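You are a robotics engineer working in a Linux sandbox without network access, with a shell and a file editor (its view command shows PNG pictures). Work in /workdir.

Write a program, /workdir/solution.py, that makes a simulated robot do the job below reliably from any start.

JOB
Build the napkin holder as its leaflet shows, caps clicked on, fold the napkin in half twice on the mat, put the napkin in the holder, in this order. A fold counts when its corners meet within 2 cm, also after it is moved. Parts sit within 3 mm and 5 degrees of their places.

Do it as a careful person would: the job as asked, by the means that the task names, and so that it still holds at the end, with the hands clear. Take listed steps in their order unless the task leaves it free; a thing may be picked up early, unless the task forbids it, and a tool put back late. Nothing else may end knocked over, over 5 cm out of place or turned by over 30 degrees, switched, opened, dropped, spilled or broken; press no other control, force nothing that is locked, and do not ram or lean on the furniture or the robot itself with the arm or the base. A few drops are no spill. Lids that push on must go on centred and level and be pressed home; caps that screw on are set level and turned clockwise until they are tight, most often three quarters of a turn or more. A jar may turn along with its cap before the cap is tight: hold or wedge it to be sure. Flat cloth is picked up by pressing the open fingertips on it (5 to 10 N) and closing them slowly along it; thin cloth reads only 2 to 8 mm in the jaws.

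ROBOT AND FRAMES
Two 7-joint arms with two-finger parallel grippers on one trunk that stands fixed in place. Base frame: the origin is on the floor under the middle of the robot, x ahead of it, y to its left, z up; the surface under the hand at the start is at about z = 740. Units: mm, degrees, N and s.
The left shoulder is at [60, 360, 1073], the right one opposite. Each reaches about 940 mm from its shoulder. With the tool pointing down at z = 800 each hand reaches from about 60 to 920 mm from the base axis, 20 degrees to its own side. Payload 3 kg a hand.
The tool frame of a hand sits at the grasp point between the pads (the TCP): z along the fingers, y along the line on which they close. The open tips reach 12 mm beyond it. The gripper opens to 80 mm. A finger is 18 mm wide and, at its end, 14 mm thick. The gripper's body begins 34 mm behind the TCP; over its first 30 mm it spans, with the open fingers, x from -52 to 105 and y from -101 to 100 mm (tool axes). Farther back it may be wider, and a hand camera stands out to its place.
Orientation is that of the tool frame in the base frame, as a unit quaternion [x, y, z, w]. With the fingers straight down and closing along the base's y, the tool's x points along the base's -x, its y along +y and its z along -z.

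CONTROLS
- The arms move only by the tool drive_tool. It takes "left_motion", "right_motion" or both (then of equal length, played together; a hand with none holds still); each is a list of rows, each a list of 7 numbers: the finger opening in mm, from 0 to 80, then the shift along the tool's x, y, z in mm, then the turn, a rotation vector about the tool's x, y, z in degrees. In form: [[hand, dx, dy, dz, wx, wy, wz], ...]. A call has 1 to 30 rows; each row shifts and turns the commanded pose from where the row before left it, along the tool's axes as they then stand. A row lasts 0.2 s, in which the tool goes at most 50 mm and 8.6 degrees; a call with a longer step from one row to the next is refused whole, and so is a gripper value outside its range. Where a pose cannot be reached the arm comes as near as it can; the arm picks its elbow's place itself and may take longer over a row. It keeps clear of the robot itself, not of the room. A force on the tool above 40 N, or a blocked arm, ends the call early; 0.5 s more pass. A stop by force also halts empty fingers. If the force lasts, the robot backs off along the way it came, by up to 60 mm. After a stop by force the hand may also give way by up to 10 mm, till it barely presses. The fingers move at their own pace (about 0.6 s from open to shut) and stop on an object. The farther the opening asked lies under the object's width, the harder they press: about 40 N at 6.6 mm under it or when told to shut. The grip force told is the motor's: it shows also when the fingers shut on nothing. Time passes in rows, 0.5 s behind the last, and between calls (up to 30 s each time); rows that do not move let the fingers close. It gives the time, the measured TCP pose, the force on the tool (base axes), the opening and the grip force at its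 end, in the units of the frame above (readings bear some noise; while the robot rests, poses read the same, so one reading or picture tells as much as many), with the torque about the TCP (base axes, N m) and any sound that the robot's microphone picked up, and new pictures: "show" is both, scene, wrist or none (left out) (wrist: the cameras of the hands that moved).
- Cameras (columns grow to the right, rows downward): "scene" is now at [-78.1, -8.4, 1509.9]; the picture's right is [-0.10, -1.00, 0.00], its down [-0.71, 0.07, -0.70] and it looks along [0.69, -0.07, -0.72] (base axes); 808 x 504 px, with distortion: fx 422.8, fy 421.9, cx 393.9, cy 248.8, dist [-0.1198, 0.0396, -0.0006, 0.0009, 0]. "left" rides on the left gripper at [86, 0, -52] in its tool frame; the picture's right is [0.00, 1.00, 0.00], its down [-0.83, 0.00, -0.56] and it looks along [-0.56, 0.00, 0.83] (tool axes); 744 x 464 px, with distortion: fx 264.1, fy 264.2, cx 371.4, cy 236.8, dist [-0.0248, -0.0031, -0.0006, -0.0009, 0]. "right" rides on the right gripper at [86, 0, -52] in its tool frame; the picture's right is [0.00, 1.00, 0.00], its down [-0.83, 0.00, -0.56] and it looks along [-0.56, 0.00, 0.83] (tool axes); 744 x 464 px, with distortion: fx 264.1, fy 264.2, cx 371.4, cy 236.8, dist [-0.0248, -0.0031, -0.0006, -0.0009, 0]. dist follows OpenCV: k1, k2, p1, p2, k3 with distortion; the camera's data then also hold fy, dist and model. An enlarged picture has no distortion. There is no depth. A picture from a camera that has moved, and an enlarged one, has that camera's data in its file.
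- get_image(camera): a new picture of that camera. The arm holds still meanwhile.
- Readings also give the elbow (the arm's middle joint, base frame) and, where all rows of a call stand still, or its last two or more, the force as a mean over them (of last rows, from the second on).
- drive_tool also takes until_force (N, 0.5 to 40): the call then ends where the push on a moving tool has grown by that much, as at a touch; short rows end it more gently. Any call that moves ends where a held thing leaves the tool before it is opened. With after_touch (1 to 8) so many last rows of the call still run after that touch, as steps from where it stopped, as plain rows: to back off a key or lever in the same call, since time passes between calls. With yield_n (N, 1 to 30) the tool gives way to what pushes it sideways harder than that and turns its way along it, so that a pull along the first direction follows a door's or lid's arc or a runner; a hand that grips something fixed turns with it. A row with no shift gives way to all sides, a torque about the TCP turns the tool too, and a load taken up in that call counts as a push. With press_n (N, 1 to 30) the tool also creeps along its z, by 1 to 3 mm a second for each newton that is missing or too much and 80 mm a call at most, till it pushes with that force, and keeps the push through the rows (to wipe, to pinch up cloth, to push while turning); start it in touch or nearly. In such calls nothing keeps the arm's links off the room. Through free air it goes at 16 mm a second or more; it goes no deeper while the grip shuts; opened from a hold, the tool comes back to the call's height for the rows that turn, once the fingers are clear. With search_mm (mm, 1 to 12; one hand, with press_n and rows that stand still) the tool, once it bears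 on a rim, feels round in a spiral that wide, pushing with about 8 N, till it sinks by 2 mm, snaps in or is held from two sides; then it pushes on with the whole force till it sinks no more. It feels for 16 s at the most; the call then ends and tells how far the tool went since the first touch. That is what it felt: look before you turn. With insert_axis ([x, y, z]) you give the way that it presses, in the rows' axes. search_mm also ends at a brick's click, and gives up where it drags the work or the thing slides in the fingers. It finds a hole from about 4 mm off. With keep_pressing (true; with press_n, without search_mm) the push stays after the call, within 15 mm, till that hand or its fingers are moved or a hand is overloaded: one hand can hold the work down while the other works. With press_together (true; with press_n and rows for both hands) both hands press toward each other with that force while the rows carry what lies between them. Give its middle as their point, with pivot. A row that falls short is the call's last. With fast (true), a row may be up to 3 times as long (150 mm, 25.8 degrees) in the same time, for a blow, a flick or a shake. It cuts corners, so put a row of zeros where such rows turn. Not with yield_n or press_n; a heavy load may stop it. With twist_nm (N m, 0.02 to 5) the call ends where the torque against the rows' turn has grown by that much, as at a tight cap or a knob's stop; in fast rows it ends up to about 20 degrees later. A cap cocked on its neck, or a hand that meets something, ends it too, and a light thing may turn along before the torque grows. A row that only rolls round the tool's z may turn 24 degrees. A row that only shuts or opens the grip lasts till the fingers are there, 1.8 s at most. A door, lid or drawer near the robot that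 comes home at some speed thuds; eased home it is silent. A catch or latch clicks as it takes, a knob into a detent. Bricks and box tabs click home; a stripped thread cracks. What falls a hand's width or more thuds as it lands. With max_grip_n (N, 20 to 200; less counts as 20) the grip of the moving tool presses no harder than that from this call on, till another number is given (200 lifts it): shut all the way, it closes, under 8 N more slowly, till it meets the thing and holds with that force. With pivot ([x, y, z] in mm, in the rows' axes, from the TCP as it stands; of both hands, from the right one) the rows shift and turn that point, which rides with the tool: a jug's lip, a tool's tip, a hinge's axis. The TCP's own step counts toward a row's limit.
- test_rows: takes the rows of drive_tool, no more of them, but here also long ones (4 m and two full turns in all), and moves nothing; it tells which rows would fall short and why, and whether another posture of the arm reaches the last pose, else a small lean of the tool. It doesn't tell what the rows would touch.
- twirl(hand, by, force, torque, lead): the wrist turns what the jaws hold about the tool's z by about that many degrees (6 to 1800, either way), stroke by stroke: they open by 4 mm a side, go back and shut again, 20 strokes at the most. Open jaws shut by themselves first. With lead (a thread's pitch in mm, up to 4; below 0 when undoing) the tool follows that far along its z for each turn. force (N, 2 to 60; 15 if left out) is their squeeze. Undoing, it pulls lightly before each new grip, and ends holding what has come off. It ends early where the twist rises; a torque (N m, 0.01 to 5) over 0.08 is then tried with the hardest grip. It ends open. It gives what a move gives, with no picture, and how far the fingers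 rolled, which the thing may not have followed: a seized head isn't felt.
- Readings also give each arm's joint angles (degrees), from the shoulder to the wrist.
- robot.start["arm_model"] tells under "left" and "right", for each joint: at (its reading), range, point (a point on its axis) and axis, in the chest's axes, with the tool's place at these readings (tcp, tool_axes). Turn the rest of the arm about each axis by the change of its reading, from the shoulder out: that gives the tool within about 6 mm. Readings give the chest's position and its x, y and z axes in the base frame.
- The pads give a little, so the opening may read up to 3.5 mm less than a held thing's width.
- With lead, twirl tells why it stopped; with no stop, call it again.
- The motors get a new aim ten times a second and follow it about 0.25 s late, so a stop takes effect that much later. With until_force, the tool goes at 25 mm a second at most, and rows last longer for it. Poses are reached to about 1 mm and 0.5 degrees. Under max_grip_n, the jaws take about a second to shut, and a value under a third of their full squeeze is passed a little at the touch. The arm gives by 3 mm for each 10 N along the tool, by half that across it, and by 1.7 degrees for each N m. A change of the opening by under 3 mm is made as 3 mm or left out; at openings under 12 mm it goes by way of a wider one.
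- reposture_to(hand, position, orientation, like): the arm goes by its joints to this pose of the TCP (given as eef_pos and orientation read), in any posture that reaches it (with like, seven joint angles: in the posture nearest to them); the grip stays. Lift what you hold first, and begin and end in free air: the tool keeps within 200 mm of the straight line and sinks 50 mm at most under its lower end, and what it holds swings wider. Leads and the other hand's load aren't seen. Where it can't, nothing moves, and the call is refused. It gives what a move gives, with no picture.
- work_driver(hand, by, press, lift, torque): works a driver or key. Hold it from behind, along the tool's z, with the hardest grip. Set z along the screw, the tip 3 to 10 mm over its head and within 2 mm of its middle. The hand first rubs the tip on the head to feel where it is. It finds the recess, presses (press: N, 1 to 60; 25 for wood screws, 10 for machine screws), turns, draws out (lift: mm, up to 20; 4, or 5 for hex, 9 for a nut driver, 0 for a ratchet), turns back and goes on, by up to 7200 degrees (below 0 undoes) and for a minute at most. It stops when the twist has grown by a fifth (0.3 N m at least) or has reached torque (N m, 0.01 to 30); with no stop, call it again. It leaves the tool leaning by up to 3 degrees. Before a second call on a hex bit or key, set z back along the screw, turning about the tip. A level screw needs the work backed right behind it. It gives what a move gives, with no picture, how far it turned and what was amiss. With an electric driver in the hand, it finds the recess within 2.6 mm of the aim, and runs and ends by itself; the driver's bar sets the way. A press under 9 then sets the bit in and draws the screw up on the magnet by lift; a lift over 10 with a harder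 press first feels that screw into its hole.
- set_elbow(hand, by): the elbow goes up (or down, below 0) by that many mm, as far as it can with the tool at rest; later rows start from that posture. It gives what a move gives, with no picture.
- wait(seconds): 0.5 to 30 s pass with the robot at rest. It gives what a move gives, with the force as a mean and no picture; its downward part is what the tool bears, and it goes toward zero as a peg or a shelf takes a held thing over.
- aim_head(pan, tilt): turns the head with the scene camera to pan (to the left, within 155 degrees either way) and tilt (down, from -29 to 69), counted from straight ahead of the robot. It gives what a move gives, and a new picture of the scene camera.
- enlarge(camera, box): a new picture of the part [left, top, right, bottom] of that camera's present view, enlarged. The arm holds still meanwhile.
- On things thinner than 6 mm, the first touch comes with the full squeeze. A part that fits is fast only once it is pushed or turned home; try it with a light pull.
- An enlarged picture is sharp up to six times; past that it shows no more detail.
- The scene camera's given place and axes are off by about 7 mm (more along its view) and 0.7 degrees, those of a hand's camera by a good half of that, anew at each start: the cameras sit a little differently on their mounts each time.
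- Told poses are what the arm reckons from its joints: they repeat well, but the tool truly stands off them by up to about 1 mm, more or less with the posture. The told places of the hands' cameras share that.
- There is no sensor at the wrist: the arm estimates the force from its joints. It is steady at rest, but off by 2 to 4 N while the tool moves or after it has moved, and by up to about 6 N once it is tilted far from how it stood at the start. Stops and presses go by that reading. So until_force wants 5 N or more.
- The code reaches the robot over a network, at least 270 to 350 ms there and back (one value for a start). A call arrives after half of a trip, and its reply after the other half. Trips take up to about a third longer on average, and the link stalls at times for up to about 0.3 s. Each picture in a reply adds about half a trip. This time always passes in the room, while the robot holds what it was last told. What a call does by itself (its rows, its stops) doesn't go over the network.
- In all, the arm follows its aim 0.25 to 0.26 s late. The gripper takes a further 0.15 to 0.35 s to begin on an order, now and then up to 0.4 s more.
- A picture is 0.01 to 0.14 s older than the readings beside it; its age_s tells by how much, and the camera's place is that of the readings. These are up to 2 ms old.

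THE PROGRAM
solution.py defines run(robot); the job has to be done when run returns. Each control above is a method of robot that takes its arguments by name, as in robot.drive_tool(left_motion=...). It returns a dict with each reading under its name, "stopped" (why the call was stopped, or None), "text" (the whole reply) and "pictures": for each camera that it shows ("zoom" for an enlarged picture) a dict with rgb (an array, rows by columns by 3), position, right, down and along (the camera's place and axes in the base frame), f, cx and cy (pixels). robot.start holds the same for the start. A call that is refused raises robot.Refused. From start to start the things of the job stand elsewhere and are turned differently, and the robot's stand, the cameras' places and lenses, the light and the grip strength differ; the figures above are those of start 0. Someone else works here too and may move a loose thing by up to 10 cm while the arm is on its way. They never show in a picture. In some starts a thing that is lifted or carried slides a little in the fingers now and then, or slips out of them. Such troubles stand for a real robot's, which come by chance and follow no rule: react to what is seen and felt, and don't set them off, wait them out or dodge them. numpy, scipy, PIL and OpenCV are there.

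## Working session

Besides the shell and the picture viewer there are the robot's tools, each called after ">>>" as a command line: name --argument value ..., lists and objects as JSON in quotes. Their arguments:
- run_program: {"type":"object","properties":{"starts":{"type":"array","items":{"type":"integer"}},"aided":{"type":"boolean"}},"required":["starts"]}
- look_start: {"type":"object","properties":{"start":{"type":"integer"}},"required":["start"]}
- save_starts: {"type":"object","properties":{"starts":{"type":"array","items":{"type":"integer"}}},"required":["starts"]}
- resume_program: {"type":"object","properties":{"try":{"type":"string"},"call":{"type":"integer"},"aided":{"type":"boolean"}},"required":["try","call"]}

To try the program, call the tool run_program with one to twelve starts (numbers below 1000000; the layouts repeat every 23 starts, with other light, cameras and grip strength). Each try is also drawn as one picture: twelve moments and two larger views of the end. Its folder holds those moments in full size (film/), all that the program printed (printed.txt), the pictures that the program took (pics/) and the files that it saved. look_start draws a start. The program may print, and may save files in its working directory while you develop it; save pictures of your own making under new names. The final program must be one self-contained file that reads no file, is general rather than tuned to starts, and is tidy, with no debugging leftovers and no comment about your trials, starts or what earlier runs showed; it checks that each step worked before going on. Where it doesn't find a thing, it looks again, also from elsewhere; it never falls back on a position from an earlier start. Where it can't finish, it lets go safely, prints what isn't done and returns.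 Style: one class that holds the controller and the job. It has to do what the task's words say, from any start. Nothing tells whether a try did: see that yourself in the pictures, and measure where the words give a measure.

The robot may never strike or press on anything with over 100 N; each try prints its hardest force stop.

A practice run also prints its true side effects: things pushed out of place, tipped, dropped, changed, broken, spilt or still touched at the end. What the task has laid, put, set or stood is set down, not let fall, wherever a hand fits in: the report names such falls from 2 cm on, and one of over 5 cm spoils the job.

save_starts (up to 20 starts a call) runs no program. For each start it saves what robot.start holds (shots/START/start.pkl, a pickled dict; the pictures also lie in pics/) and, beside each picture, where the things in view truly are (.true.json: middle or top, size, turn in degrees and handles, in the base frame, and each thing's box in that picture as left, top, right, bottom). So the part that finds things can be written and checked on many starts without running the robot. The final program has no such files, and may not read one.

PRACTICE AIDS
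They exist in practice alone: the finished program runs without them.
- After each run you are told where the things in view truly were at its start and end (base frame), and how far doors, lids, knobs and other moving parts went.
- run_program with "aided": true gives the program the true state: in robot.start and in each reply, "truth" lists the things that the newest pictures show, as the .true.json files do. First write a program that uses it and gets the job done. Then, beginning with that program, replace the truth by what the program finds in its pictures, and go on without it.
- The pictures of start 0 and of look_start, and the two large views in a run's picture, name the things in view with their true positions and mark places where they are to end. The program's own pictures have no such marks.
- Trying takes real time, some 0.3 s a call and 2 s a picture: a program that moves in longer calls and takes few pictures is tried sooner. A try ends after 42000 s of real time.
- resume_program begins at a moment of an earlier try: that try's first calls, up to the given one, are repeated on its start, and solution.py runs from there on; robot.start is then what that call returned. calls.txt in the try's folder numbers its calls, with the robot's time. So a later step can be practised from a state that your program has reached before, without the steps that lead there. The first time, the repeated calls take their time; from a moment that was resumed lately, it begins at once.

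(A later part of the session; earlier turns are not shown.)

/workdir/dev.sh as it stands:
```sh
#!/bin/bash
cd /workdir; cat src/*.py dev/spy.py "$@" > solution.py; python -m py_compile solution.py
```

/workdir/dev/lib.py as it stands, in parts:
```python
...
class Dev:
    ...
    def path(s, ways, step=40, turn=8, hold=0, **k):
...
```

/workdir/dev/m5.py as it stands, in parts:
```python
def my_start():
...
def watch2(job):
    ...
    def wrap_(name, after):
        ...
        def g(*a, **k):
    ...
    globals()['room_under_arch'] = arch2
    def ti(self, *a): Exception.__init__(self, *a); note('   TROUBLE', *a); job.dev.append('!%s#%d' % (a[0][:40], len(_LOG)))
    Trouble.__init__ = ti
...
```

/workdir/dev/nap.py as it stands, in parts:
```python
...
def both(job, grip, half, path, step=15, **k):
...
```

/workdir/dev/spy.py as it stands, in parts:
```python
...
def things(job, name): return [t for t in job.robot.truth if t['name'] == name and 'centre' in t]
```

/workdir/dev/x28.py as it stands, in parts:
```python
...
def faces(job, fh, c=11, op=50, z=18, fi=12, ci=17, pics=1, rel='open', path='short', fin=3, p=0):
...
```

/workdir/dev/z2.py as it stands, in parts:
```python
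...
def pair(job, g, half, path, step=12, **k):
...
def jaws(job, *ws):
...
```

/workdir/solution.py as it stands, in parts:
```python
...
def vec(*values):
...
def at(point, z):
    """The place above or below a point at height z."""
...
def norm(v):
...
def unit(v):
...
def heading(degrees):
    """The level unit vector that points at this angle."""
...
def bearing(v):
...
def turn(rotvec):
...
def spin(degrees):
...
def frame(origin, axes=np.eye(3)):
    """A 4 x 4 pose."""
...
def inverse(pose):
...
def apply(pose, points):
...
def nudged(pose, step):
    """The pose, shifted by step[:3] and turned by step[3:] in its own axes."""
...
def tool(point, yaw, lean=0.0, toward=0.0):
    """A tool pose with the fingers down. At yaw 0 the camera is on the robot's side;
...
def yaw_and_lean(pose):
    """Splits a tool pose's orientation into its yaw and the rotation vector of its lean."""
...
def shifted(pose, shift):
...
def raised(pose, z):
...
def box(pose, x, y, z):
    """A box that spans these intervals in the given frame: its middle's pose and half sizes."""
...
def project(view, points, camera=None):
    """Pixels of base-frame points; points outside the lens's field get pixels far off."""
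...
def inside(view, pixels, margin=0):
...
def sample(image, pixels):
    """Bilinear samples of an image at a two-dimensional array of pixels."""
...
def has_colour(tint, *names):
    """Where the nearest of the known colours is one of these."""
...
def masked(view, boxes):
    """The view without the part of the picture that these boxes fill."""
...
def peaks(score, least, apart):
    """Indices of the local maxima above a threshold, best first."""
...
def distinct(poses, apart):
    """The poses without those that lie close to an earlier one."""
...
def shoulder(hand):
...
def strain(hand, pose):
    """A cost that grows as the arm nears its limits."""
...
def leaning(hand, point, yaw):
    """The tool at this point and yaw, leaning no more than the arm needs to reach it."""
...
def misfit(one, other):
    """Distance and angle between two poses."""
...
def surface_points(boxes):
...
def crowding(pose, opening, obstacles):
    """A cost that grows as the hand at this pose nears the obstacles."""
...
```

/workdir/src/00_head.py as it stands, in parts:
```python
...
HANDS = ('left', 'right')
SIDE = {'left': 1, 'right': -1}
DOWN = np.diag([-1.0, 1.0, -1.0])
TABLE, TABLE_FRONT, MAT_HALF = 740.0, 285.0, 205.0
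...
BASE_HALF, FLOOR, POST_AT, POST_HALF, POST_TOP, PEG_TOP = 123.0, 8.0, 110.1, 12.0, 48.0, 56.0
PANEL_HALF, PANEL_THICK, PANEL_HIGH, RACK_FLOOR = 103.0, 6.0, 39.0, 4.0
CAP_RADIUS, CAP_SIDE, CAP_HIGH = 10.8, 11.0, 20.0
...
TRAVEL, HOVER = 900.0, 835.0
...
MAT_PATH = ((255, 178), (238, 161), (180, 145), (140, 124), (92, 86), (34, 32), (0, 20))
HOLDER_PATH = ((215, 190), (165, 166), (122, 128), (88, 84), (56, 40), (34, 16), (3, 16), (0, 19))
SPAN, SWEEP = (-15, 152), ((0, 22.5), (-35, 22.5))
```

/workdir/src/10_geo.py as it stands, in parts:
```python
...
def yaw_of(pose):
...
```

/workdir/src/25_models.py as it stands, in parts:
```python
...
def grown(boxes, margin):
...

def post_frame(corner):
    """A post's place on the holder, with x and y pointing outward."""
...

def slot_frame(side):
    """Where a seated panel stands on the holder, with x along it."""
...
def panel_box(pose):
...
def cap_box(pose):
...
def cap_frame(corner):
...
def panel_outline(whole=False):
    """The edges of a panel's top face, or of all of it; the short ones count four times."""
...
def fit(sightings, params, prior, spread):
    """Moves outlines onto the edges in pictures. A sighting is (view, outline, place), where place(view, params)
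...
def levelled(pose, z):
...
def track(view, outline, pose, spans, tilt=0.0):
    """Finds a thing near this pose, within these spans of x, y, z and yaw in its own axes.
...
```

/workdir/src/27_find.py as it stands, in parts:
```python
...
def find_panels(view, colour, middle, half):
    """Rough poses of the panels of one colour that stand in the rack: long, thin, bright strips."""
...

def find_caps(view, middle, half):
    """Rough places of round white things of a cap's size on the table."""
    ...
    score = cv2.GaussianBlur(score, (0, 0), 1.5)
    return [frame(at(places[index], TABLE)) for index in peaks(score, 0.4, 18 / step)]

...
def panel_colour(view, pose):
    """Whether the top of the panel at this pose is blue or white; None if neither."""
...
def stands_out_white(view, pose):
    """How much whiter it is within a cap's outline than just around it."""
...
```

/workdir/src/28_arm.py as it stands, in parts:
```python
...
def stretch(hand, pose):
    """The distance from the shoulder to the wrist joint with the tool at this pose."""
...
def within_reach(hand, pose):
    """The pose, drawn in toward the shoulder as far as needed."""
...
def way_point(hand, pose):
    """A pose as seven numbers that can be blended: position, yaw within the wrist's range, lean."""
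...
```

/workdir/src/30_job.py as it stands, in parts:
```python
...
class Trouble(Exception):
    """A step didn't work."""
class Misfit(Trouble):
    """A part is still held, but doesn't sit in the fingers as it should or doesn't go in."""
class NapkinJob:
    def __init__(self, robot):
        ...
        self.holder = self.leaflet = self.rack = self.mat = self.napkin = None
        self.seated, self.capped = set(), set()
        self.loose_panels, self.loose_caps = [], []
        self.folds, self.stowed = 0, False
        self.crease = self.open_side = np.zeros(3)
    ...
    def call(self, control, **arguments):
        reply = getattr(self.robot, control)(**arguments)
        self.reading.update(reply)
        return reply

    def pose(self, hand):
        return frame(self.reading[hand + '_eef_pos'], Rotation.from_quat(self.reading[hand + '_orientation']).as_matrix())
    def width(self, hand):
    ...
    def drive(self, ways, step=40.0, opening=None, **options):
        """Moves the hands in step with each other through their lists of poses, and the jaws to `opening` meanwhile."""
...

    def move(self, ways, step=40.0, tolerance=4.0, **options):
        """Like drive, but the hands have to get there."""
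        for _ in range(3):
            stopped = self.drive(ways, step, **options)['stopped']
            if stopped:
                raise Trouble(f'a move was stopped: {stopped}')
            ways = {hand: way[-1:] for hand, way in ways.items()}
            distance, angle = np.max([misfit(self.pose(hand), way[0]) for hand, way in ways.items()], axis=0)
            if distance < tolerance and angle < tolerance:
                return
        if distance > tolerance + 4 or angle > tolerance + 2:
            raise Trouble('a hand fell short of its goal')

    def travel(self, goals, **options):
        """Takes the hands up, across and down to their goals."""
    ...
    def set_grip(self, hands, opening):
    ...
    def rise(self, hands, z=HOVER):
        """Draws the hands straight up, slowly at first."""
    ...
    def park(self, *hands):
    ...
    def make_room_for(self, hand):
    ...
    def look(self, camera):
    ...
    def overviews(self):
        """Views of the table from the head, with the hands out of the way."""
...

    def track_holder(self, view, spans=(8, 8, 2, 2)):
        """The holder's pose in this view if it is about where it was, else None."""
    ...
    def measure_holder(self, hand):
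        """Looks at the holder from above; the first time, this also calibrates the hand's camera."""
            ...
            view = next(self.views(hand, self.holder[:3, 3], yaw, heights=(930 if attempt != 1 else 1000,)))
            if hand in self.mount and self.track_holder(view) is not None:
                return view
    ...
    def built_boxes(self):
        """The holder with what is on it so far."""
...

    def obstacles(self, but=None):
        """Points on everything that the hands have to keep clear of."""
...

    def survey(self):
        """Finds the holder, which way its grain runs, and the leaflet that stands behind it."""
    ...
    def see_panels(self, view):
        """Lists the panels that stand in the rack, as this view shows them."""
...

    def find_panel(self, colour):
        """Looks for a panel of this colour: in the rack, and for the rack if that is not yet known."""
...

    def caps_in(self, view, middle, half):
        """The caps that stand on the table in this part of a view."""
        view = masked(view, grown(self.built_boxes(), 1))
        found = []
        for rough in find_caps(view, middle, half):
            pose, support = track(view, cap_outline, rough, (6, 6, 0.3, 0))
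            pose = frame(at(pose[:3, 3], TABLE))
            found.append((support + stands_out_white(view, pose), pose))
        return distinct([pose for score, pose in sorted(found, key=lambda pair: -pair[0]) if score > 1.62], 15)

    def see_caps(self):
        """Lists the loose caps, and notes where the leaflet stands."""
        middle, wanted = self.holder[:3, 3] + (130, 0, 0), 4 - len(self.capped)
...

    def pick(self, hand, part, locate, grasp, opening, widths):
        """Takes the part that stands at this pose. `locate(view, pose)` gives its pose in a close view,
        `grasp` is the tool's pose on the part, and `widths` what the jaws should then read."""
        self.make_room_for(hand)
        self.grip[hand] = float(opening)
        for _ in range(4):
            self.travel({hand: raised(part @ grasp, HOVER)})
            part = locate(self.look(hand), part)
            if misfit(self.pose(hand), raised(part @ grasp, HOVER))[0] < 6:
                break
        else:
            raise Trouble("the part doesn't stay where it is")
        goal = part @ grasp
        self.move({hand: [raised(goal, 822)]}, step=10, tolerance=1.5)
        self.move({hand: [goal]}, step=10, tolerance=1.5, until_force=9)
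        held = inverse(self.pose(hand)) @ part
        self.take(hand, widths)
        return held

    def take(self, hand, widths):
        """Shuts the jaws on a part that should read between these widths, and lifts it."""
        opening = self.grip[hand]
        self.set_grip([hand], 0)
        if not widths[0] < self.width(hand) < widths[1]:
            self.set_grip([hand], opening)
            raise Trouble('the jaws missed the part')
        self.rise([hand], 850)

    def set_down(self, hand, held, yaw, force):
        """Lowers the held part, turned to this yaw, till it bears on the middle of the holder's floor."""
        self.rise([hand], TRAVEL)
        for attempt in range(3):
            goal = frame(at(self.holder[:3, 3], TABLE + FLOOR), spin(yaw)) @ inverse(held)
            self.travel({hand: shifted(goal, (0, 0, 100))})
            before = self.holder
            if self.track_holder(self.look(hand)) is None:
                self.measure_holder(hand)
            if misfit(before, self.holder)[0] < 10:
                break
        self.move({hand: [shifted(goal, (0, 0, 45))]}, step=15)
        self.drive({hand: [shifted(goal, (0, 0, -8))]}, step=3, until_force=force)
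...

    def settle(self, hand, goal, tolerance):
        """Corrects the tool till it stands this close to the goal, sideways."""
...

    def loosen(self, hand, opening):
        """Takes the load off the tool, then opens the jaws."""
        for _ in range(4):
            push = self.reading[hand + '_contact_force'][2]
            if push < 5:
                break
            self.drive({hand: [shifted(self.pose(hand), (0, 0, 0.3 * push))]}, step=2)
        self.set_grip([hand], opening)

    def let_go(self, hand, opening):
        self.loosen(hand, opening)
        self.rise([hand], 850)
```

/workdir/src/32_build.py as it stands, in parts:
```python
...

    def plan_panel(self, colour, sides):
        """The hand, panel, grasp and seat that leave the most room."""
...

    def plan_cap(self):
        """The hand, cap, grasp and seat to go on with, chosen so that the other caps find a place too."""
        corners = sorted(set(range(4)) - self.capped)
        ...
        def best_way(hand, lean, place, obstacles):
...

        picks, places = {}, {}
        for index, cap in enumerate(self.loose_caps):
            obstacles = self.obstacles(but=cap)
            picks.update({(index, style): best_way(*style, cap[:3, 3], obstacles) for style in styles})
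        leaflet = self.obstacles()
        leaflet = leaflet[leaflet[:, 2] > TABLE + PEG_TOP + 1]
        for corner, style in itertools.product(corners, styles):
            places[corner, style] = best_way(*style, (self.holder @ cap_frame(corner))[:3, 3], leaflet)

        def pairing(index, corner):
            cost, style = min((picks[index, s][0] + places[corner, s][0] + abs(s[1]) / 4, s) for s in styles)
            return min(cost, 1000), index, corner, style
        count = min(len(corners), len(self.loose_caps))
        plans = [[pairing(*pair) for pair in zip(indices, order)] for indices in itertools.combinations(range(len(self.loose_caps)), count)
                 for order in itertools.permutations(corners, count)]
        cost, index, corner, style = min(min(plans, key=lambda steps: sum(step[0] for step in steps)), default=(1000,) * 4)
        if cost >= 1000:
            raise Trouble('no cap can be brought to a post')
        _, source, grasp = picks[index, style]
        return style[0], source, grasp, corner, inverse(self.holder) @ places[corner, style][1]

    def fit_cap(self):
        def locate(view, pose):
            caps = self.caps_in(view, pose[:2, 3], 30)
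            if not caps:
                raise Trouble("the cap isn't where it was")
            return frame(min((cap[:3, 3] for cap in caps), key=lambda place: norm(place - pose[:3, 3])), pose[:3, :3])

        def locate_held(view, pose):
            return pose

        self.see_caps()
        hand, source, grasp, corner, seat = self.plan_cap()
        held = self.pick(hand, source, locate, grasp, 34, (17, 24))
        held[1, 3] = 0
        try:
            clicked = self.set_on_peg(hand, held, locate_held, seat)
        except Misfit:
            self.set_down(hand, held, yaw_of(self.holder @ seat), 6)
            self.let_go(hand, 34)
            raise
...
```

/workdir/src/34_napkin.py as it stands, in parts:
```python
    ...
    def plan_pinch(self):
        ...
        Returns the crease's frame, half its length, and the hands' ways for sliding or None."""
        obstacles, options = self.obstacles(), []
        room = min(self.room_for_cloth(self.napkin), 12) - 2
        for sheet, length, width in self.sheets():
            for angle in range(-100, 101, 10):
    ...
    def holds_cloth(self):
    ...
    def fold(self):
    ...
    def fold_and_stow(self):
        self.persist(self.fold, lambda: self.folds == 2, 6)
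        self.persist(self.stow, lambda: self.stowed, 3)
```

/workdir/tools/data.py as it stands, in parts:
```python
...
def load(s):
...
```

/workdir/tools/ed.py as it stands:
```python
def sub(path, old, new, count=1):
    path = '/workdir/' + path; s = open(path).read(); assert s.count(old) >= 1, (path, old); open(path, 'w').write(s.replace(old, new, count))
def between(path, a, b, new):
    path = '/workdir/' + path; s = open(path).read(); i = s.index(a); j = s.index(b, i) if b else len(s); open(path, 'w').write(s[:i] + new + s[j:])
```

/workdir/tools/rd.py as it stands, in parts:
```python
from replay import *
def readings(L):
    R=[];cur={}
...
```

```bash
cd /workdir/tools; cp -r ../src ../src_old2; python - <<'E'
from ed import *
J='src/30_job.py'
sub(J,'''        self.seated, self.capped = set(), set()
        self.loose_panels, self.loose_caps = [], []
''','''        self.seated, self.capped, self.clicked = set(), set(), set()
        self.loose_panels, self.loose_caps, self.not_caps = [], [], []
        self.held, self.snaps = {}, 0
''')
sub(J,'''        self.reading.update(reply)
        return reply
''','''        self.reading.update(reply)
        self.snaps += 'snap' in str(reply.get('heard'))
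        return reply
''')
between(J,'    def move(self','    def travel(','''    def move(self, ways, step=40.0, tolerance=4.0, **options):
        """Like drive, but the hands have to get there. Cloth that only settles in the jaws doesn't stop them."""
        for _ in range(3):
            stopped = self.drive(ways, step, **options)['stopped']
            if stopped and not ('left the tool' in stopped and self.holds_cloth()):
                raise Trouble(f'a move was stopped: {stopped}')
            misfits = np.max([[misfit(self.pose(hand), goal) for goal in way] for hand, way in ways.items()], axis=0)
            ways = {hand: way[misfits[:, 0].argmin() if stopped else -1:] for hand, way in ways.items()}
            if misfits[-1].max() < tolerance:
                return
        if np.any(misfits[-1] > (tolerance + 4, tolerance + 2)):
            raise Trouble('a hand fell short of its goal')

''')
sub(J,'def track_holder(self, view, spans=(8, 8, 2, 2)):','def track_holder(self, view, spans=(8, 8, 2, 0.4)):')
sub(J,'if hand in self.mount and self.track_holder(view) is not None:','if hand in self.mount and self.track_holder(view, (8, 8, 2, 2)) is not None:')
between(J,'    def obstacles(','    def survey(','''    def obstacles(self, but=None, above=TABLE):
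        """Points on everything over this height that the hands have to keep clear of."""
        boxes = self.built_boxes()
        boxes += [panel_box(pose) for _, pose in self.loose_panels if pose is not but]
        boxes += [cap_box(pose) for pose in self.loose_caps if pose is not but]
        if self.leaflet is not None:
            boxes.append(box(self.leaflet @ frame((-3, 0, 0), turn((0, 27, 0))), (0, 1), (-500, 400), (0, 200)))
        points = surface_points(boxes)
        return points[points[:, 2] > above + 1]

    def ground(self, place):
        """The point on the table or on the holder's floor at this place."""
        return at(place, TABLE + FLOOR * (np.abs(apply(inverse(self.holder), place)[:2]).max() < BASE_HALF))

''')
between(J,'    def find_panel(','    def caps_in(','''    def panels_in_rack(self, colour, wanted):
        """Looks till it sees so many panels of this colour in the rack, and for the rack too if need be."""
        for attempt in range(2):
            if self.rack is None or attempt:
                near = self.holder[:2, 3] - (0, 200)
                spotted = (find_panels(masked(view, grown(self.built_boxes(), 25)), colour, near, (250, 300))
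                           for view in self.overviews())
                self.rack = next((poses[0][:3, 3] for poses in spotted if poses), at(near, TABLE))
            for view in self.views('right', self.rack, heights=(910, 1000)):
                self.see_panels(view)
                panels = [pose for name, pose in self.loose_panels if name == colour]
                if len(panels) >= wanted:
                    self.rack = np.mean([pose[:3, 3] for _, pose in self.loose_panels], axis=0)
                    return panels
        return panels

    def find_stray(self, colour):
        """The pose of a panel that is neither in the rack nor in its slots, from views all round several places."""
        known = grown(self.built_boxes()[1:] + [panel_box(pose) for _, pose in self.loose_panels], 2)
        for shift in ((0, -60, 0), (0, -260, 0), (-170, -100, 0), (0, 140, 0), (170, -100, 0)):
            place = self.holder[:3, 3] + shift
            yaws = bearing(place - shoulder('right')) + vec(-70, 45, 160)
            views = [masked(next(self.views('right', place, yaw, heights=(1030,))), known) for yaw in yaws]
            panel = find_fallen_panel(views, colour, place)
            if panel is not None:
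                return panel
        return None

''')
between(J,'    def caps_in(','    def see_caps(','''    def caps_in(self, view, middle, half):
        """The caps that stand on the table or on the holder's floor in this part of a view."""
        view = masked(view, grown(self.built_boxes()[1:], 1))
        found = []
        for rough in find_caps(view, middle, half):
            pose, support = track(view, cap_outline, frame(self.ground(rough)), (6, 6, 0.3, 0))
            pose = frame(self.ground(pose[:3, 3]))
            if all(norm(pose[:3, 3] - place) > 15 for place in self.not_caps):
                found.append((support + stands_out_white(view, pose), pose))
        return distinct([pose for score, pose in sorted(found, key=lambda pair: -pair[0]) if score > 1.62], 15)

''')
between(J,'    def pick(','    def settle(','''    def pick(self, hand, part, locate, grasp, opening, widths):
        """Takes the part that stands at this pose. `locate(view, pose)` gives its pose in a close view,
        `grasp` is the tool's pose on the part, and `widths` what the jaws should then read."""
        self.make_room_for(hand)
        self.grip[hand] = float(opening)
        for _ in range(4):
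            self.travel({hand: raised(part @ grasp, HOVER)})
            part = locate(self.look(hand), part)
            if misfit(self.pose(hand), raised(part @ grasp, HOVER))[0] < 6:
                break
        else:
            raise Trouble("the part doesn't stay where it is")
        goal = part @ grasp
        self.move({hand: [raised(goal, 822)]}, step=10, tolerance=1.5)
        self.move({hand: [goal]}, step=10, tolerance=1.5, until_force=9)
        self.take(hand, part, widths)
        self.rise([hand], 850)

    def take(self, hand, part, widths):
        """Shuts the jaws on the part at this pose, which should read between these widths."""
        opening, held = self.grip[hand], inverse(self.pose(hand)) @ part
        self.set_grip([hand], 0)
        if not widths[0] < self.width(hand) < widths[1]:
            self.set_grip([hand], opening)
            raise Trouble('the jaws missed the part')
        self.held[hand] = held

    def set_down(self, hand):
        """Lowers the held part till it bears on the middle of the holder's floor, askew to the walls. Returns its pose."""
        self.rise([hand], TRAVEL)
        grasp = inverse(self.held[hand])
        stances = [frame((0, 0, FLOOR), spin(side + skew)) @ grasp for side in range(0, 360, 90) for skew in (-25, 25)]
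        stance = min(stances, key=lambda pose: strain(hand, self.holder @ pose) + misfit(self.pose(hand), self.holder @ pose)[1] / 100)
        for _ in range(3):
            goal = self.holder @ stance
            self.travel({hand: shifted(goal, (0, 0, 100))})
            if self.track_holder(self.look(hand), (8, 8, 2, 2)) is None:
                self.measure_holder(hand)
            if misfit(goal, self.holder @ stance)[0] < 10:
                break
        self.move({hand: [shifted(goal, (0, 0, 45))]}, step=15)
        self.drive({hand: [shifted(goal, (0, 0, -8))]}, step=3, until_force=10)
        return goal @ self.held[hand]

    def line_up(self, hand, shape, above, locate_held=None):
        """Brings the held part to the pose `above` on the holder, by pictures that show both.
        Returns the holder's pose as the last picture shows it."""
        hover = 30
        for _ in range(10):
            self.travel({hand: shifted(self.holder @ above, (0, 0, hover)) @ inverse(self.held[hand])}, step=40 if hover else 12)
            view = self.look(hand)
            if locate_held:
                self.held[hand] = inverse(view['tool']) @ locate_held(view, view['tool'] @ self.held[hand])
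            view = masked(view, grown([shape(view['tool'] @ self.held[hand])], 1))
            holder = self.track_holder(view) if hover else self.track_holder(view, (2.5, 2.5, 1, 0.2))
            if holder is None:
                self.rise([hand], TRAVEL)
                self.measure_holder(hand)
                hover = 30
            elif hover:
                hover = 0
            else:
                return holder
        raise Misfit("the part can't be lined up with the holder")

''')
between(J,'    def loosen(','XXXX' if 0 else None,'''    def loosen(self, hand, opening):
        """Takes the load off the tool, then opens the jaws."""
        for _ in range(4):
            push = self.reading[hand + '_contact_force'][2]
            if push < 5:
                break
            self.drive({hand: [shifted(self.pose(hand), (0, 0, 0.3 * push))]}, step=2)
        self.set_grip([hand], opening)
        del self.held[hand]

    def let_go(self, hand):
        self.loosen(hand, self.width(hand) + 14)
        self.rise([hand], 850)

    def free_hands(self):
        """Sets down whatever the hands still hold, and lifts them clear."""
        for hand in list(self.held):
            try:
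                if self.width(hand) > 3:
                    self.set_down(hand)
                    self.let_go(hand)
            except Trouble as trouble:
                print(trouble)
        self.held.clear()
        holding = [hand for hand in HANDS if self.grip[hand] < 3 and self.width(hand) > 1 and self.reading[hand + '_finger_force'] > 1.2]
        if holding:
            self.drive({hand: [raised(self.pose(hand), TABLE + 24)] for hand in holding}, step=12, until_force=10)
            self.set_grip(holding, 36)
        self.rise(HANDS, TRAVEL)

    def persist(self, step, done, tries):
        """Repeats a step till it is done."""
        for _ in range(tries):
            if done():
                return
            try:
                step()
            except (Trouble, self.robot.Refused) as trouble:
                print(trouble)
                self.free_hands()
        if not done():
            raise Trouble('a step failed again and again')
''')

F='src/27_find.py'
sub(F,"return [frame(at(places[index], TABLE)) for index in peaks(score, 0.4, 18 / step)]","return [places[index] for index in peaks(score, 0.4, 18 / step)]")
sub(F,'def find_caps(','''def coloured_volumes(views, colour, middle):
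    """The clouds of places that show this colour from every side that they are seen from, largest first."""
    grid = at(middle, TABLE) + np.stack(np.mgrid[-260:260:4, -260:260:4, -40:110:4], -1)
    votes = np.zeros(grid.shape[:3])
    for view in views:
        pixels = project(view, grid.reshape(len(grid), -1, 3))
        coloured = ndimage.binary_closing(has_colour(view['tint'], colour), iterations=5)
        seen = inside(view, pixels) & (sample(view['covered'], pixels) < 0.5)
        votes += (seen * np.where(sample(np.float32(coloured), pixels) > 0.3, 1, -9)).reshape(votes.shape)
    labels, _ = ndimage.label(votes > 1)
    sizes = np.bincount(labels.ravel())[1:]
    return [grid[labels == k + 1] for k in np.argsort(-sizes)[:6] if sizes[k] > 200]


def find_fallen_panel(views, colour, middle):
    """The pose of a panel however it lies, from views of it from several sides, or None."""
    outline, best = panel_outline(whole=True), (0.6, None)
    for cloud in coloured_volumes(views, colour, middle):
        along = np.linalg.eigh(np.cov(cloud.T))[1][:, -1]
        ends = np.percentile((cloud - cloud.mean(0)) @ along, (1, 99))
        if not 130 < ends[1] - ends[0] < 280:
            continue
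        axes = spin(bearing(along)) @ turn((0, -np.degrees(np.arcsin(along[2])), 0))
        for roll, shift in itertools.product(range(-90, 90, 22), {ends[0] + 100, ends[1] - 100}):
            guess = frame(cloud.mean(0) + shift * along, axes @ turn((roll, 0, 0)))

            def place(view, step):
                return inverse(view['camera']) @ nudged(guess, step) @ frame((0, 0, -PANEL_HIGH / 2))
            step = np.zeros(6)
            for _ in range(2):
                step, support = fit([(view, outline, place) for view in views], step, step, (10, 10, 10, 10, 3, 3))
            best = max(best, (support, nudged(guess, step)), key=lambda pair: pair[0])
    if best[1] is None:
        return None
    flat = abs(best[1][2, 1]) > 0.7
    upside_down = scarf_is_low(views, best[1]) if flat and colour == 'blue' else best[1][2, 2] < 0
    return best[1] @ frame((0, 0, 0), turn((180 * upside_down, 0, 0))) @ frame((0, 0, -PANEL_HIGH / 2))


def scarf_is_low(views, middle):
    """Whether the penguin's red scarf shows below the middle of the lettered panel that lies at this pose."""
    face = np.sign(middle[2, 1]) * PANEL_THICK / 2
    patch = apply(middle, [[(x, face, z) for x in range(-7, 8)] for z in (-8, -7, -6, -5, 5, 6, 7, 8)])
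    redness = sum(sample(view['tint'], project(view, patch)) @ (1, -1, 0) for view in views)
    return redness[:4].sum() > redness[4:].sum()


def find_caps(''')

B='src/32_build.py'
between(B,'    def plan_panel(','    def plan_cap(','''    def plan_panel(self, panels, sides):
        """The hand, panel, grasp and seat that leave the most room."""
        options = []
        for panel in panels:
            obstacles = self.obstacles(but=panel, above=panel[2, 3])
            for hand, lean in itertools.product(HANDS, (0, 12, -12)):
                grasp = tool((-19, 0, 32), 0, lean)

                def cost(pose):
                    effort = strain(hand, pose @ grasp)
                    return effort + crowding(pose @ grasp, 16, obstacles) / 10 if effort < np.inf else effort
                source = min((panel @ end for end in ENDS), key=cost)
                side, seat = min(((side, slot_frame(side) @ end) for side in sides for end in ENDS),
                                 key=lambda pair: cost(self.holder @ pair[1]))
                total = cost(source) + cost(self.holder @ seat) + abs(lean) / 2
                options.append((total, hand, source, grasp, side, seat))
        total, *best = min(options, key=lambda option: option[0])
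        if total == np.inf:
            raise Trouble('no panel can be brought to its slots')
        return best

    def slot_in(self, hand, seat):
        """Rolls the panel so that one bottom edge leads, slides that edge into both slots, rights the panel and
        lowers it. The loose holder gives way to the panel and so lines up with it."""
        inward = np.sign(apply(inverse(self.holder @ seat), shoulder(hand))[1])
        edge = frame((0, inward * PANEL_THICK / 2, 0))

        def entering(along, aside, depth, roll):
            lead = frame((along, inward * aside, POST_TOP - FLOOR - depth), turn((-inward * roll, 0, 0)))
            return seat @ lead @ inverse(edge)

        def locate_held(view, pose):
            pose, support = track(dict(view, covered=view['body']), panel_outline(whole=True), pose, (1.2, 0.8, 1, 0.4), tilt=0.4)
            if support < 0.8:
                raise Misfit('the panel has shifted in the fingers')
            return pose

        above = entering(0, 0.8, -9, 15)
        holder = self.line_up(hand, panel_box, above, locate_held)
        grasp = inverse(self.held[hand])
        self.settle(hand, holder @ above @ grasp, 0.7)
        stages = [(0, 0.8, -2, 15), (0, 0.8, 2.2, 15), (3, 0.8, 2.6, 15), (3, 0.8, 2.6, 15), (-3, 0.8, 3, 15), (-3, 0.8, 3, 15),
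                  (-1.5, 3, 3.6, 15), (-1.5, 5, 4.2, 15), (-1.5, 5, 4.5, 10), (-1.5, 4.5, 7, 4), (-1.5, 4.5, 12, 0)]
        self.move({hand: [holder @ entering(*stage) @ grasp for stage in stages]}, step=1.5, tolerance=10)
        home = (holder @ seat @ grasp)[2, 3]
        self.drive({hand: [raised(self.pose(hand), home - 1.5)]}, step=4, until_force=10)
        if self.pose(hand)[2, 3] > home + 2:
            raise Misfit("the panel doesn't go into its slots")

    def regrip_panel(self, hand, grasp):
        """Stands the held panel on the holder's floor, which levels it, and takes it anew."""
        self.held[hand] = inverse(grasp)
        panel = self.set_down(hand)
        self.loosen(hand, 14)
        self.move({hand: [panel @ grasp]}, step=3)
        view = self.look(hand)
        panel, support = track(dict(view, covered=view['body']), panel_outline(whole=True), panel, (10, 2, 0.5, 1))
        panel = levelled(panel, TABLE + FLOOR)
        if support > 0.8:
            self.move({hand: [panel @ grasp]}, step=3, tolerance=1.5)
        self.take(hand, panel, (3, 8))
        self.rise([hand], 850)

    def plan_stray(self, panel):
        """The hand, the panel's pose and the grasp with which to take a fallen panel:
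        by its faces if it still stands on edge, else by its long edges near one end."""
        obstacles, options = self.obstacles(above=apply(panel, [(-PANEL_HALF, 0, 0), (PANEL_HALF, 0, 0)])[:, 2].min()), []
        grasps = [(0, 18, tool((-x, 0, 32), 0)) for x in (19, 50, -20)]
        grasps += [(5, 54, tool((x, face * 9.5, PANEL_HIGH / 2), 180, 90, -90 * face)) for x in (80, 60, 40) for face in (1, -1)]
        for hand, end, (effort, opening, grasp) in itertools.product(HANDS, ENDS, grasps):
            pose = panel @ end @ grasp
            lean = norm(yaw_and_lean(pose)[1])
            if lean < 50:
                effort += (lean / 20) ** 2 + strain(hand, pose) + crowding(pose, opening, obstacles) / 3
                options.append((effort, hand, panel @ end, grasp, opening))
        effort, *best = min(options, key=lambda option: option[0], default=(np.inf,))
        if effort == np.inf:
            raise Trouble("the hands can't get at the fallen panel")
        return best

    def hand_over(self, giver, taker):
        """Passes a panel that one hand holds by its long edges to the other hand, which takes it by its faces."""
        given = inverse(self.held[giver])
        grasp = tool((given[0, 3] - 100, 0, 32), 0)
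        stances = [frame((x, 0, 930), spin(yaw) @ turn((45 * np.sign(given[1, 3]), 0, 0))) for x in (480, 540) for yaw in range(0, 360, 20)]
        panel = min((pose for pose in stances if SIDE[giver] * (pose @ given)[1, 2] < -0.6),
                    key=lambda pose: strain(giver, pose @ given) + strain(taker, pose @ grasp))
        self.grip[taker] = 36.0
        self.travel({giver: panel @ given}, step=25)
        self.travel({taker: panel @ grasp @ frame((0, 0, -170))})
        self.move({taker: [panel @ grasp @ frame((0, 0, -40))]}, step=20)
        self.move({taker: [panel @ grasp]}, step=8, until_force=12)
        self.take(taker, panel, (3, 8))
        self.set_grip([giver], 60)
        del self.held[giver]
        self.move({giver: [self.pose(giver) @ frame((0, 0, -170))]}, step=15)
        self.park(giver)

    def stand_up(self, panel):
        """Takes a fallen panel and stands it on the holder's floor. Returns its pose there."""
        hand, panel, grasp, opening = self.plan_stray(panel)
        flat, goal = opening > PANEL_HIGH, panel @ grasp
        self.make_room_for(hand)
        self.grip[hand] = float(opening)
        self.travel({hand: goal @ frame((0, 0, -70))})
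        self.move({hand: [goal @ frame((0, 0, -20))]}, step=10, tolerance=2)
        self.drive({hand: [goal @ frame((0, 0, 3 * flat))]}, step=2, until_force=7)
        self.take(hand, panel, (35, 42) if flat else (3, 8))
        self.rise([hand], TRAVEL)
        if flat:
            giver, hand = sorted(HANDS, key=lambda other: other != hand)
            self.hand_over(giver, hand)
        panel = self.set_down(hand)
        self.let_go(hand)
        return panel

    def fit_panel(self, colour, sides):
        def locate(view, pose):
            found, support = track(view, panel_outline(), pose, (6, 4, 0.5, 1.5))
            if support < 0.8 or panel_colour(view, found) != colour:
                raise Trouble(f"the {colour} panel isn't where it was")
            return levelled(found, pose[2, 3])

        self.measure_holder('right')
        panels = self.panels_in_rack(colour, len(sides))
        stray = self.find_stray(colour) if len(panels) < len(sides) else None
        if stray is not None:
            panels = [self.stand_up(stray)]
        if not panels:
            raise Trouble(f'no {colour} panel is found')
        hand, source, grasp, side, seat = self.plan_panel(panels, sides)
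        self.pick(hand, source, locate, grasp, 18, (3, 8))
        for attempt in itertools.count():
            try:
                self.slot_in(hand, seat)
                break
            except Misfit:
                if attempt == 3:
                    raise
                self.regrip_panel(hand, grasp)
        self.let_go(hand)
        self.seated.add(side)

''')
between(B,'        picks, places = {}, {}',None,'''        picks, places = {}, {}
        for index, cap in enumerate(self.loose_caps):
            obstacles = self.obstacles(but=cap, above=cap[2, 3])
            picks.update({(index, style): best_way(*style, cap[:3, 3], obstacles) for style in styles})
        obstacles = self.obstacles(above=TABLE + PEG_TOP)
        for corner, style in itertools.product(corners, styles):
            places[corner, style] = best_way(*style, (self.holder @ cap_frame(corner))[:3, 3], obstacles)

        def pairing(index, corner):
            cost, *style = min((picks[index, one][0] + places[corner, other][0] + abs(one[1]) / 4 + 80 * (one != other), one, other)
                               for one, other in itertools.product(styles, repeat=2))
            return min(cost, 1000), index, corner, *style
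        count = min(len(corners), len(self.loose_caps))
        plans = [[pairing(*pair) for pair in zip(indices, order)] for indices in itertools.combinations(range(len(self.loose_caps)), count)
                 for order in itertools.permutations(corners, count)]
        cost, index, corner, taking, placing = min(min(plans, key=lambda steps: sum(step[0] for step in steps)), default=(1000,) * 5)
        if cost >= 1000:
            raise Trouble('no cap can be brought to a post')
        _, source, grasp = picks[index, taking]
        return taking[0], source, grasp, corner, inverse(self.holder) @ places[corner, placing][1] if taking == placing else None

    def fit_cap(self):
        def locate(view, pose):
            caps = self.caps_in(view, pose[:2, 3], 30)
            if not caps:
                self.not_caps.append(pose[:3, 3])
                raise Trouble("the cap isn't where it was")
            return frame(min((cap[:3, 3] for cap in caps), key=lambda place: norm(place - pose[:3, 3])), pose[:3, :3])

        self.measure_holder('right')
        self.see_caps()
        if not self.loose_caps:
            self.not_caps.clear()
        hand, source, grasp, corner, seat = self.plan_cap()
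        self.pick(hand, source, locate, grasp, 34, (17, 24))
        self.held[hand][1, 3] = 0
        if seat is None:
            return self.free_hands()
        snaps = self.snaps
        self.set_on_peg(hand, seat)
        self.let_go(hand)
        self.capped.add(corner)
        if self.snaps > snaps:
            self.clicked.add(corner)

    def set_on_peg(self, hand, seat):
        """Lowers the held cap over the peg with a light push. If it bears on the peg's top, it feels round in a spiral."""
        above, grasp = seat @ frame((0, 0, 13)), inverse(self.held[hand])
        for _ in range(3):
            holder = self.line_up(hand, cap_box, above)
            self.settle(hand, holder @ above @ grasp, 0.7)
            home = (holder @ seat @ grasp)[2, 3]
            for radius in (2.5, 4.5, None):
                self.drive({hand: [raised(self.pose(hand), home - 1.5)]}, step=1.5, until_force=7)
                touch = self.pose(hand)
                if touch[2, 3] < home + 3.5:
                    return
                if radius:
                    turns = np.arange(0, radius, 0.09)
                    self.drive({hand: [shifted(touch, heading(400 * t) * t - (0, 0, 1.8)) for t in turns]}, step=5)
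            self.rise([hand], 850)
        raise Misfit("the cap doesn't go over its peg")

    def click_on(self):
        """Presses on the top of a cap that sits on its peg, with the shut fingertips, till it clicks."""
        corner, snaps = min(self.capped - self.clicked), self.snaps
        hand = min(HANDS, key=lambda hand: norm((self.holder @ cap_frame(corner))[:3, 3] - shoulder(hand)) + 60 * SIDE[hand])
        self.make_room_for(hand)
        self.grip[hand] = 0.0
        for force in (27, 35, 37):
            top = apply(self.holder @ cap_frame(corner), (0, 0, CAP_HIGH))
            obstacles = self.obstacles(above=top[2])
            poses = (leaning(hand, top, yaw) @ frame((0, 0, -12)) for yaw in range(-180, 180, 30))
            touching = min(poses, key=lambda pose: norm(yaw_and_lean(pose)[1]) + strain(hand, pose) + crowding(pose, 0, obstacles))
            self.travel({hand: shifted(touching, (0, 0, 30))})
            if self.track_holder(self.look(hand)) is None or norm(apply(self.holder @ cap_frame(corner), (0, 0, CAP_HIGH)) - top) > 5:
                self.measure_holder(hand)
                continue
            touching = shifted(touching, apply(self.holder @ cap_frame(corner), (0, 0, CAP_HIGH)) - top)
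            push = unit(touching[:3, 2] + (0, 0, -1))
            self.move({hand: [shifted(touching, (0, 0, 8))]}, step=8, tolerance=1.5)
            self.drive({hand: [touching, shifted(touching, push * (0.5 * force + 1))]}, step=1.2, until_force=force)
            self.rise([hand], 850)
            if self.snaps > snaps:
                return self.clicked.add(corner)
        raise Trouble("the cap doesn't click on")

    def build(self):
        for colour, sides in (('blue', {1, 3}), ('white', {0, 2})):
            self.persist(lambda: self.fit_panel(colour, sides - self.seated), lambda: sides <= self.seated, 7)
        self.persist(lambda: self.click_on() if self.capped - self.clicked else self.fit_cap(), lambda: len(self.clicked) == 4, 20)
''')
sub(B,'''"""The hand, cap, grasp and seat to go on with, chosen so that the other caps find a place too."""''','''"""The hand, cap, grasp, corner and seat to go on with, chosen so that the other caps find a place too.
        The seat is None if the cap has to go by way of the holder's floor, for another hand or grasp."""''')
N='src/34_napkin.py'
sub(N,'''        obstacles, options = self.obstacles(), []
        obstacles = obstacles[obstacles[:, 2] > TABLE + FLOOR + 10]
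''','''        obstacles, options = self.obstacles(above=TABLE + FLOOR + 9), []
''')
sub(N,"self.folds == 2, 6)","self.folds == 2, 8)")
sub(N,"self.stowed, 3)","self.stowed, 4)")
sub('src/25_models.py','''def post_frame(corner):''','''ENDS = (np.eye(4), frame((0, 0, 0), spin(180)))


def post_frame(corner):''')
sub('src/00_head.py','HOLDER_PATH = ((215, 190), (165, 166), (122, 128), (88, 84), (56, 40), (34, 16), (3, 16), (0, 19))','HOLDER_PATH = ((215, 190), (170, 170), (135, 150), (100, 122), (70, 88), (48, 52), (34, 20), (24, 16), (3, 16), (0, 19))')
open('/workdir/src/39_run.py','w').write('''
    # ------------------------------------------------------------ the whole job

    def left_to_do(self):
        counts = ((4 - len(self.seated), 'panel(s) to slot in'), (4 - len(self.clicked), 'cap(s) to click on'),
                  (2 - self.folds, 'fold(s) to make'), (1 - self.stowed, 'napkin to lay in the holder'))
        return ', '.join(f'{count} {what}' for count, what in counts if count)

    def run(self):
        try:
            self.persist(self.survey, lambda: len(self.mount) == 2, 3)
            self.build()
            self.fold_and_stow()
        except (Trouble, self.robot.Refused) as trouble:
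            print(trouble)
        try:
            self.free_hands()
            self.park(*HANDS)
        except (Trouble, self.robot.Refused) as trouble:
            print(trouble)
        print(f'Not done: {self.left_to_do()}.' if self.left_to_do() else 'Done.')


def run(robot):
    NapkinJob(robot).run()
''')
E
cd ..; grep -n "obs\b\|obstacles" dev/m5.py | cut -c1-150; ./mk.sh src/*.py; python -m pyflakes solution.py 2>&1 | head
```

```text
39:    obstacles = job.obstacles
40:    def obs(but=None):
42:        r = obstacles(but); job.seated, job.capped = k; return r
43:    job.obstacles = obs
45:    watch2(job); del job.obstacles; b = job.build
python3.13: No module named pyflakes
```

```bash
cd /workdir; python - <<'E'
s=open('dev/m5.py').read()
i=s.index('    obstacles = job.obstacles'); 
s=s[:i]+'''    wrap_('set_on_peg', lambda n, a, r: 'peg%d' % (len(_LOG) - n)); wrap_('click_on', lambda n, a, r: 'clk%d' % (len(_LOG) - n))
    wrap_('stand_up', lambda n, a, r: 'STOOD@%d' % len(_LOG))
    def stray(n, a, r):
        if r is None: return 'nostray@%d' % n
        c = apply(r, (0, 0, 19.5)); t = min(things(job, 'lettered panel') + things(job, 'snowflake panel'), key=lambda t: norm(t['centre'] - c))
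        return 'stray@%d(%s tilt%d/%d)' % (n, np.round(c - t['centre']).astype(int).tolist(), np.degrees(np.arccos(r[2, 2])), t['tilt'])
    wrap_('find_stray', stray)
def verdict(job):
    job.travel({'right': within_reach('right', tool(at(job.holder[:3, 3], 1000) - (40, 0, 0), 0))}); job.call('get_image', camera='right')
    caps = [int(t['centre'][2]) for t in things(job, 'snow cap')]; P = things(job, 'lettered panel') + things(job, 'snowflake panel')
    return 'caps%s panels%s' % (caps, [(int(t['centre'][2]), int(t['tilt'])) for t in P if t['centre'][2] != 768 or t['tilt'] > 1])
def drop_test(job):
    rng = np.random.default_rng(my_start()); line_up = job.line_up; done = set()
    def drop(hand, goal):
        a = job.pose(hand); t = rng.uniform(0.2, 1.0); p = way_point(hand, a) * (1 - t) + way_point(hand, goal) * t
        job.travel({hand: frame(at(p, rng.choice((850, 900))), turn(p[4:]) @ spin(p[3]) @ DOWN)}); job.set_grip([hand], job.width(hand) + 20); job.call('wait', seconds=2)
    def line_up2(hand, shape, above, *a):
        key = len(job.seated)
        if key not in done:
            done.add(key); drop(hand, job.holder @ above @ inverse(job.held[hand])); raise Trouble('DROP')
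        return line_up(hand, shape, above, *a)
    job.line_up = line_up2
    job.survey()
    for colour, sides in (('blue', {1, 3}), ('white', {0, 2})):
        job.persist(lambda: job.fit_panel(colour, sides - job.seated), lambda: sides <= job.seated, 6)
    job.dev.append('PANELS@%d' % len(_LOG))
    def peg(hand, seat): drop(hand, job.holder @ seat @ inverse(job.held[hand])); raise Trouble('CAPDROP')
    job.set_on_peg = peg
    try: job.persist(job.fit_cap, lambda: False, 4)
    except Trouble: pass
    job.see_caps(); job.dev.append(str([(t['centre'], t['tilt']) for t in things(job, 'snow cap')]).replace('.0', ''))
def main(job):
    watch2(job); b = job.build
    def build(): b(); job.dev.append('BUILT@%d' % len(_LOG))
    job.build = build
    try: drop_test(job) if 1000 <= my_start() < 2000 else job.run()
    except Trouble: pass
    finally:
        try: job.dev.append(verdict(job))
        finally: open('summary.txt', 'w').write(' '.join(x for x in job.dev if x).replace(', ', ','))
'''
s=s.replace("'!%s#%d' % (a[0][:40], len(_LOG))","'!%s#%d' % (a[0].replace('the ', '').replace('a move was stopped: stopped in ', '')[:34], len(_LOG))")
open('dev/m6.py','w').write(s)
E
grep -n "my_start()" dev/*.py | head -3; ./dev.sh dev/m6.py; cd tools; cat > ts.py <<'E'
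from rd import *
import time
# offline smoke test of planners on logged states
for dn,n in (('185_start64',180),('185_start69',110),('025_start71',None),('025_start65',None)):
    d='/workdir/runs/'+dn; job,g,L=job_at(d,n or len(load_log(d))); job.not_caps=[]
    t=time.time()
    try: r=job.plan_cap(); print(dn,len(job.loose_caps),job.capped,r[0],r[3],r[4] is None,'%.1fs'%(time.time()-t))
    except g['Trouble'] as e: print(dn,e,[c[:3,3] for c in job.loose_caps],job.capped,job.holder[:3,3])
P=g['frame']((560,-200,751),g['spin'](69)@g['turn']((90,0,0)))@g['frame']((0,0,-19.5))
job.seated=set(); job.capped=set(); job.loose_caps=[]
h,p,gr,o=job.plan_stray(P); print(h,o,(p@gr).round(2))
E
python ts.py
```

```text
dev/m3.py:1:def my_start():
dev/m5.py:1:def my_start():
dev/m6.py:1:def my_start():
185_start64 4 set() right 0 False 0.4s
185_start69 4 set() right 0 False 0.4s
025_start71 no cap can be brought to a post [array([816.26, -59.61, 740.  ])] {0, 1, 2} [ 648.66 -176.59  740.  ]
025_start65 1 {0, 1, 2} right 3 False 0.2s
left 54 [[   0.36    0.93    0.    588.67]
 [   0.93   -0.36    0.   -125.31]
 [   0.     -0.     -1.    760.5 ]
 [   0.      0.      0.      1.  ]]
```

```bash
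cd /workdir/tools; cat > ts2.py <<'E'
from rd import *
d='/workdir/runs/025_start71'; job,g,L=job_at(d,len(load_log(d))); globals().update({k:v for k,v in g.items() if not k.startswith('__')})
print(job.leaflet[:3,3],yaw_of(job.holder))
cap=job.loose_caps[0]; ob=job.obstacles(but=cap)
for name,place,ob in (('pick',cap[:3,3],ob),('place',(job.holder@cap_frame(3))[:3,3],job.obstacles(above=796))):
  print(name,place)
  for hand in HANDS:
    for lean in (0,12,22,30,-12,-22):
        gr=tool((0,0,14.3+abs(lean)/9),0,lean); r=[(strain(hand,frame(place,spin(y))@gr),crowding(frame(place,spin(y))@gr,34,ob),y,stretch(hand,frame(place,spin(y))@gr)) for y in range(-180,180,15)]
        print(hand,lean,np.array(min(r,key=lambda t:(t[0]+t[1],t[3]))))
E
python ts2.py
```

```text
[ 850.03 -206.42  740.  ] 87.84101358005587
pick [816.26 -59.61 740.  ]
left 0 [    inf     inf -180.    784.87]
left 12 [   inf    inf -30.   747.72]
left 22 [   inf    inf -30.   723.07]
left 30 [   inf    inf -30.   708.45]
left -12 [   inf    inf 150.   747.72]
left -22 [   inf    inf 150.   723.07]
right 0 [    inf     inf -180.    734.28]
right 12 [ 11.27    inf  15.   697.7 ]
right 22 [  2.63    inf  15.   673.61]
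right 30 [  1.32    inf  15.   659.52]
right -12 [  13.27     inf -165.    697.7 ]
right -22 [   4.64     inf -165.    673.61]
place [762.83 -70.71 788.  ]
left 0 [    inf    0.   -180.    739.06]
left 12 [ 12.74   0.   -30.   700.41]
left 22 [  2.73   0.   -30.   674.11]
left 30 [  1.32   0.   -30.   658.02]
left -12 [ 14.49   0.   165.   701.97]
left -22 [  4.13   0.   165.   676.62]
right 0 [  2.92   0.   -30.   675.05]
right 12 [  1.27   0.    15.   636.96]
right 22 [  1.22   0.    15.   611.26]
right 30 [  1.19   0.    15.   595.72]
right -12 [  1.29   0.   165.   644.54]
right -22 [  1.25   0.   165.   623.67]
```

```bash
cd /workdir/tools; ls ../shots | tr '\n' ' '; cat > ts3.py <<'E'
from rd import *
import json
g=source(); globals().update({k:v for k,v in g.items() if not k.startswith('__')})
class R: start={}
def feas(job,place,leans,dzs=(0,),ob=None):
    best=(np.inf,)
    for hand in HANDS:
        for lean in leans:
            for dz in dzs:
                gr=tool((0,0,14.3+dz+abs(lean)/9),0,lean)
                for y in range(-180,180,15):
                    P=frame(place,spin(y))@gr; s=strain(hand,P)
                    if s<best[0]: best=min(best,(s+crowding(P,34,ob),hand[0],lean,dz))
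    return best
for s in range(23):
    f=glob.glob('/workdir/shots/%d/pics/*scene*.true.json'%s)+glob.glob('/workdir/shots/%d/*scene*.true.json'%s)
    if not f: print(s,'none'); continue
    T=sum((json.load(open(x)) if isinstance(json.load(open(x)),list) else json.load(open(x))['things'] for x in glob.glob(os.path.dirname(f[0])+'/*.true.json')),[])
    H=[t for t in T if t['name']=='holder' and 'centre' in t]; C={tuple(t['centre']) for t in T if t['name']=='snow cap' and 'centre' in t}
    if not H: print(s,'noholder'); continue
    job=NapkinJob(R); job.holder=frame(at(H[0]['centre'],740),spin(H[0]['yaw'])); job.leaflet=frame((851,-200,740)); job.seated={0,1,2,3}
    out=[]
    for c in C:
        job.loose_caps=[frame(at(o,740)) for o in C if o!=c]; ob=job.obstacles()
        a=feas(job,at(c,740),(0,12,-12,22,-22),ob=ob)
        out.append('%d,%d:%.0f'%(c[0],c[1],a[0])+('' if a[0]<25 else '->%s'%(feas(job,at(c,740),(0,6,-6,12,-12,22,-22,30,-30),(0,3),ob),)))
    print(s,H[0]['centre'][:2],*out)
E
python ts3.py 2>&1 | sed 's/np.float64//g' | cut -c1-200
```

```text
0 1 10 11 12 13 14 15 16 17 18 19 2 20 21 22 23 24 25 3 4 5 6 7 8 9 0 [559.0, -224.0] 723,-125:1 744,-293:1 808,-161:1 799,-342:1
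1 [623.0, 6.0] 792,-245:1 801,12:inf->(inf,) 788,-35:20 791,-140:6
2 [652.0, -169.0] 755,-360:1 797,-477:1 818,-60:inf->(inf,) 816,-185:3
3 [586.0, 24.0] 816,124:7 790,-114:1 773,-55:2 769,57:2
4 [528.0, -69.0] 717,-163:1 730,7:2 771,-329:1 792,12:2
5 [647.0, -97.0] 816,42:21 798,-356:1 813,-125:12 814,-24:11
6 [620.0, -95.0] 805,-55:10 803,-266:1 802,19:6 802,-130:4
7 [559.0, -68.0] 732,-6:4 762,37:1 795,-30:2 811,38:6
8 [596.0, -195.0] 773,-105:3 799,-289:3 774,-236:2 749,-299:2
9 [611.0, -67.0] 810,-212:1 758,-348:1 751,-238:1 804,-18:6
10 [558.0, -74.0] 799,-136:1 741,-176:1 742,35:2 716,-7:10
11 [589.0, -80.0] 726,-364:1 781,-256:1 786,-186:2 816,-70:9
12 [615.0, -285.0] 782,-181:inf->((14.332844559784085), 'r', 0, 3) 798,-431:1 780,-228:inf->((11.760662940715362), 'r', 0, 3) 799,-310:1
13 [584.0, -102.0] 756,-46:1 773,-318:1 794,-92:1 786,-246:1
14 [559.0, -82.0] 792,-44:2 728,-23:1 785,-285:1 817,-157:1
15 [563.0, 23.0] 811,28:7 761,-87:1 749,15:2 764,-142:1
16 [540.0, -82.0] 793,-223:1 794,-320:1 758,-163:1 714,-80:1
17 [563.0, -137.0] 717,-315:1 748,-106:1 796,-26:3 752,-238:1
18 [610.0, -100.0] 722,-350:1 768,-100:4 806,-149:3 786,-252:1
19 [596.0, -92.0] 809,44:4 791,-217:2 781,-103:3 737,-302:1
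20 [583.0, -13.0] 748,88:1 798,-160:1 804,-2:7 756,-130:2
21 [543.0, -66.0] 763,-139:1 708,-292:1 739,-215:1 693,-234:4
22 [552.0, 15.0] 736,-58:1 788,-140:1 807,-231:1 754,8:1
```

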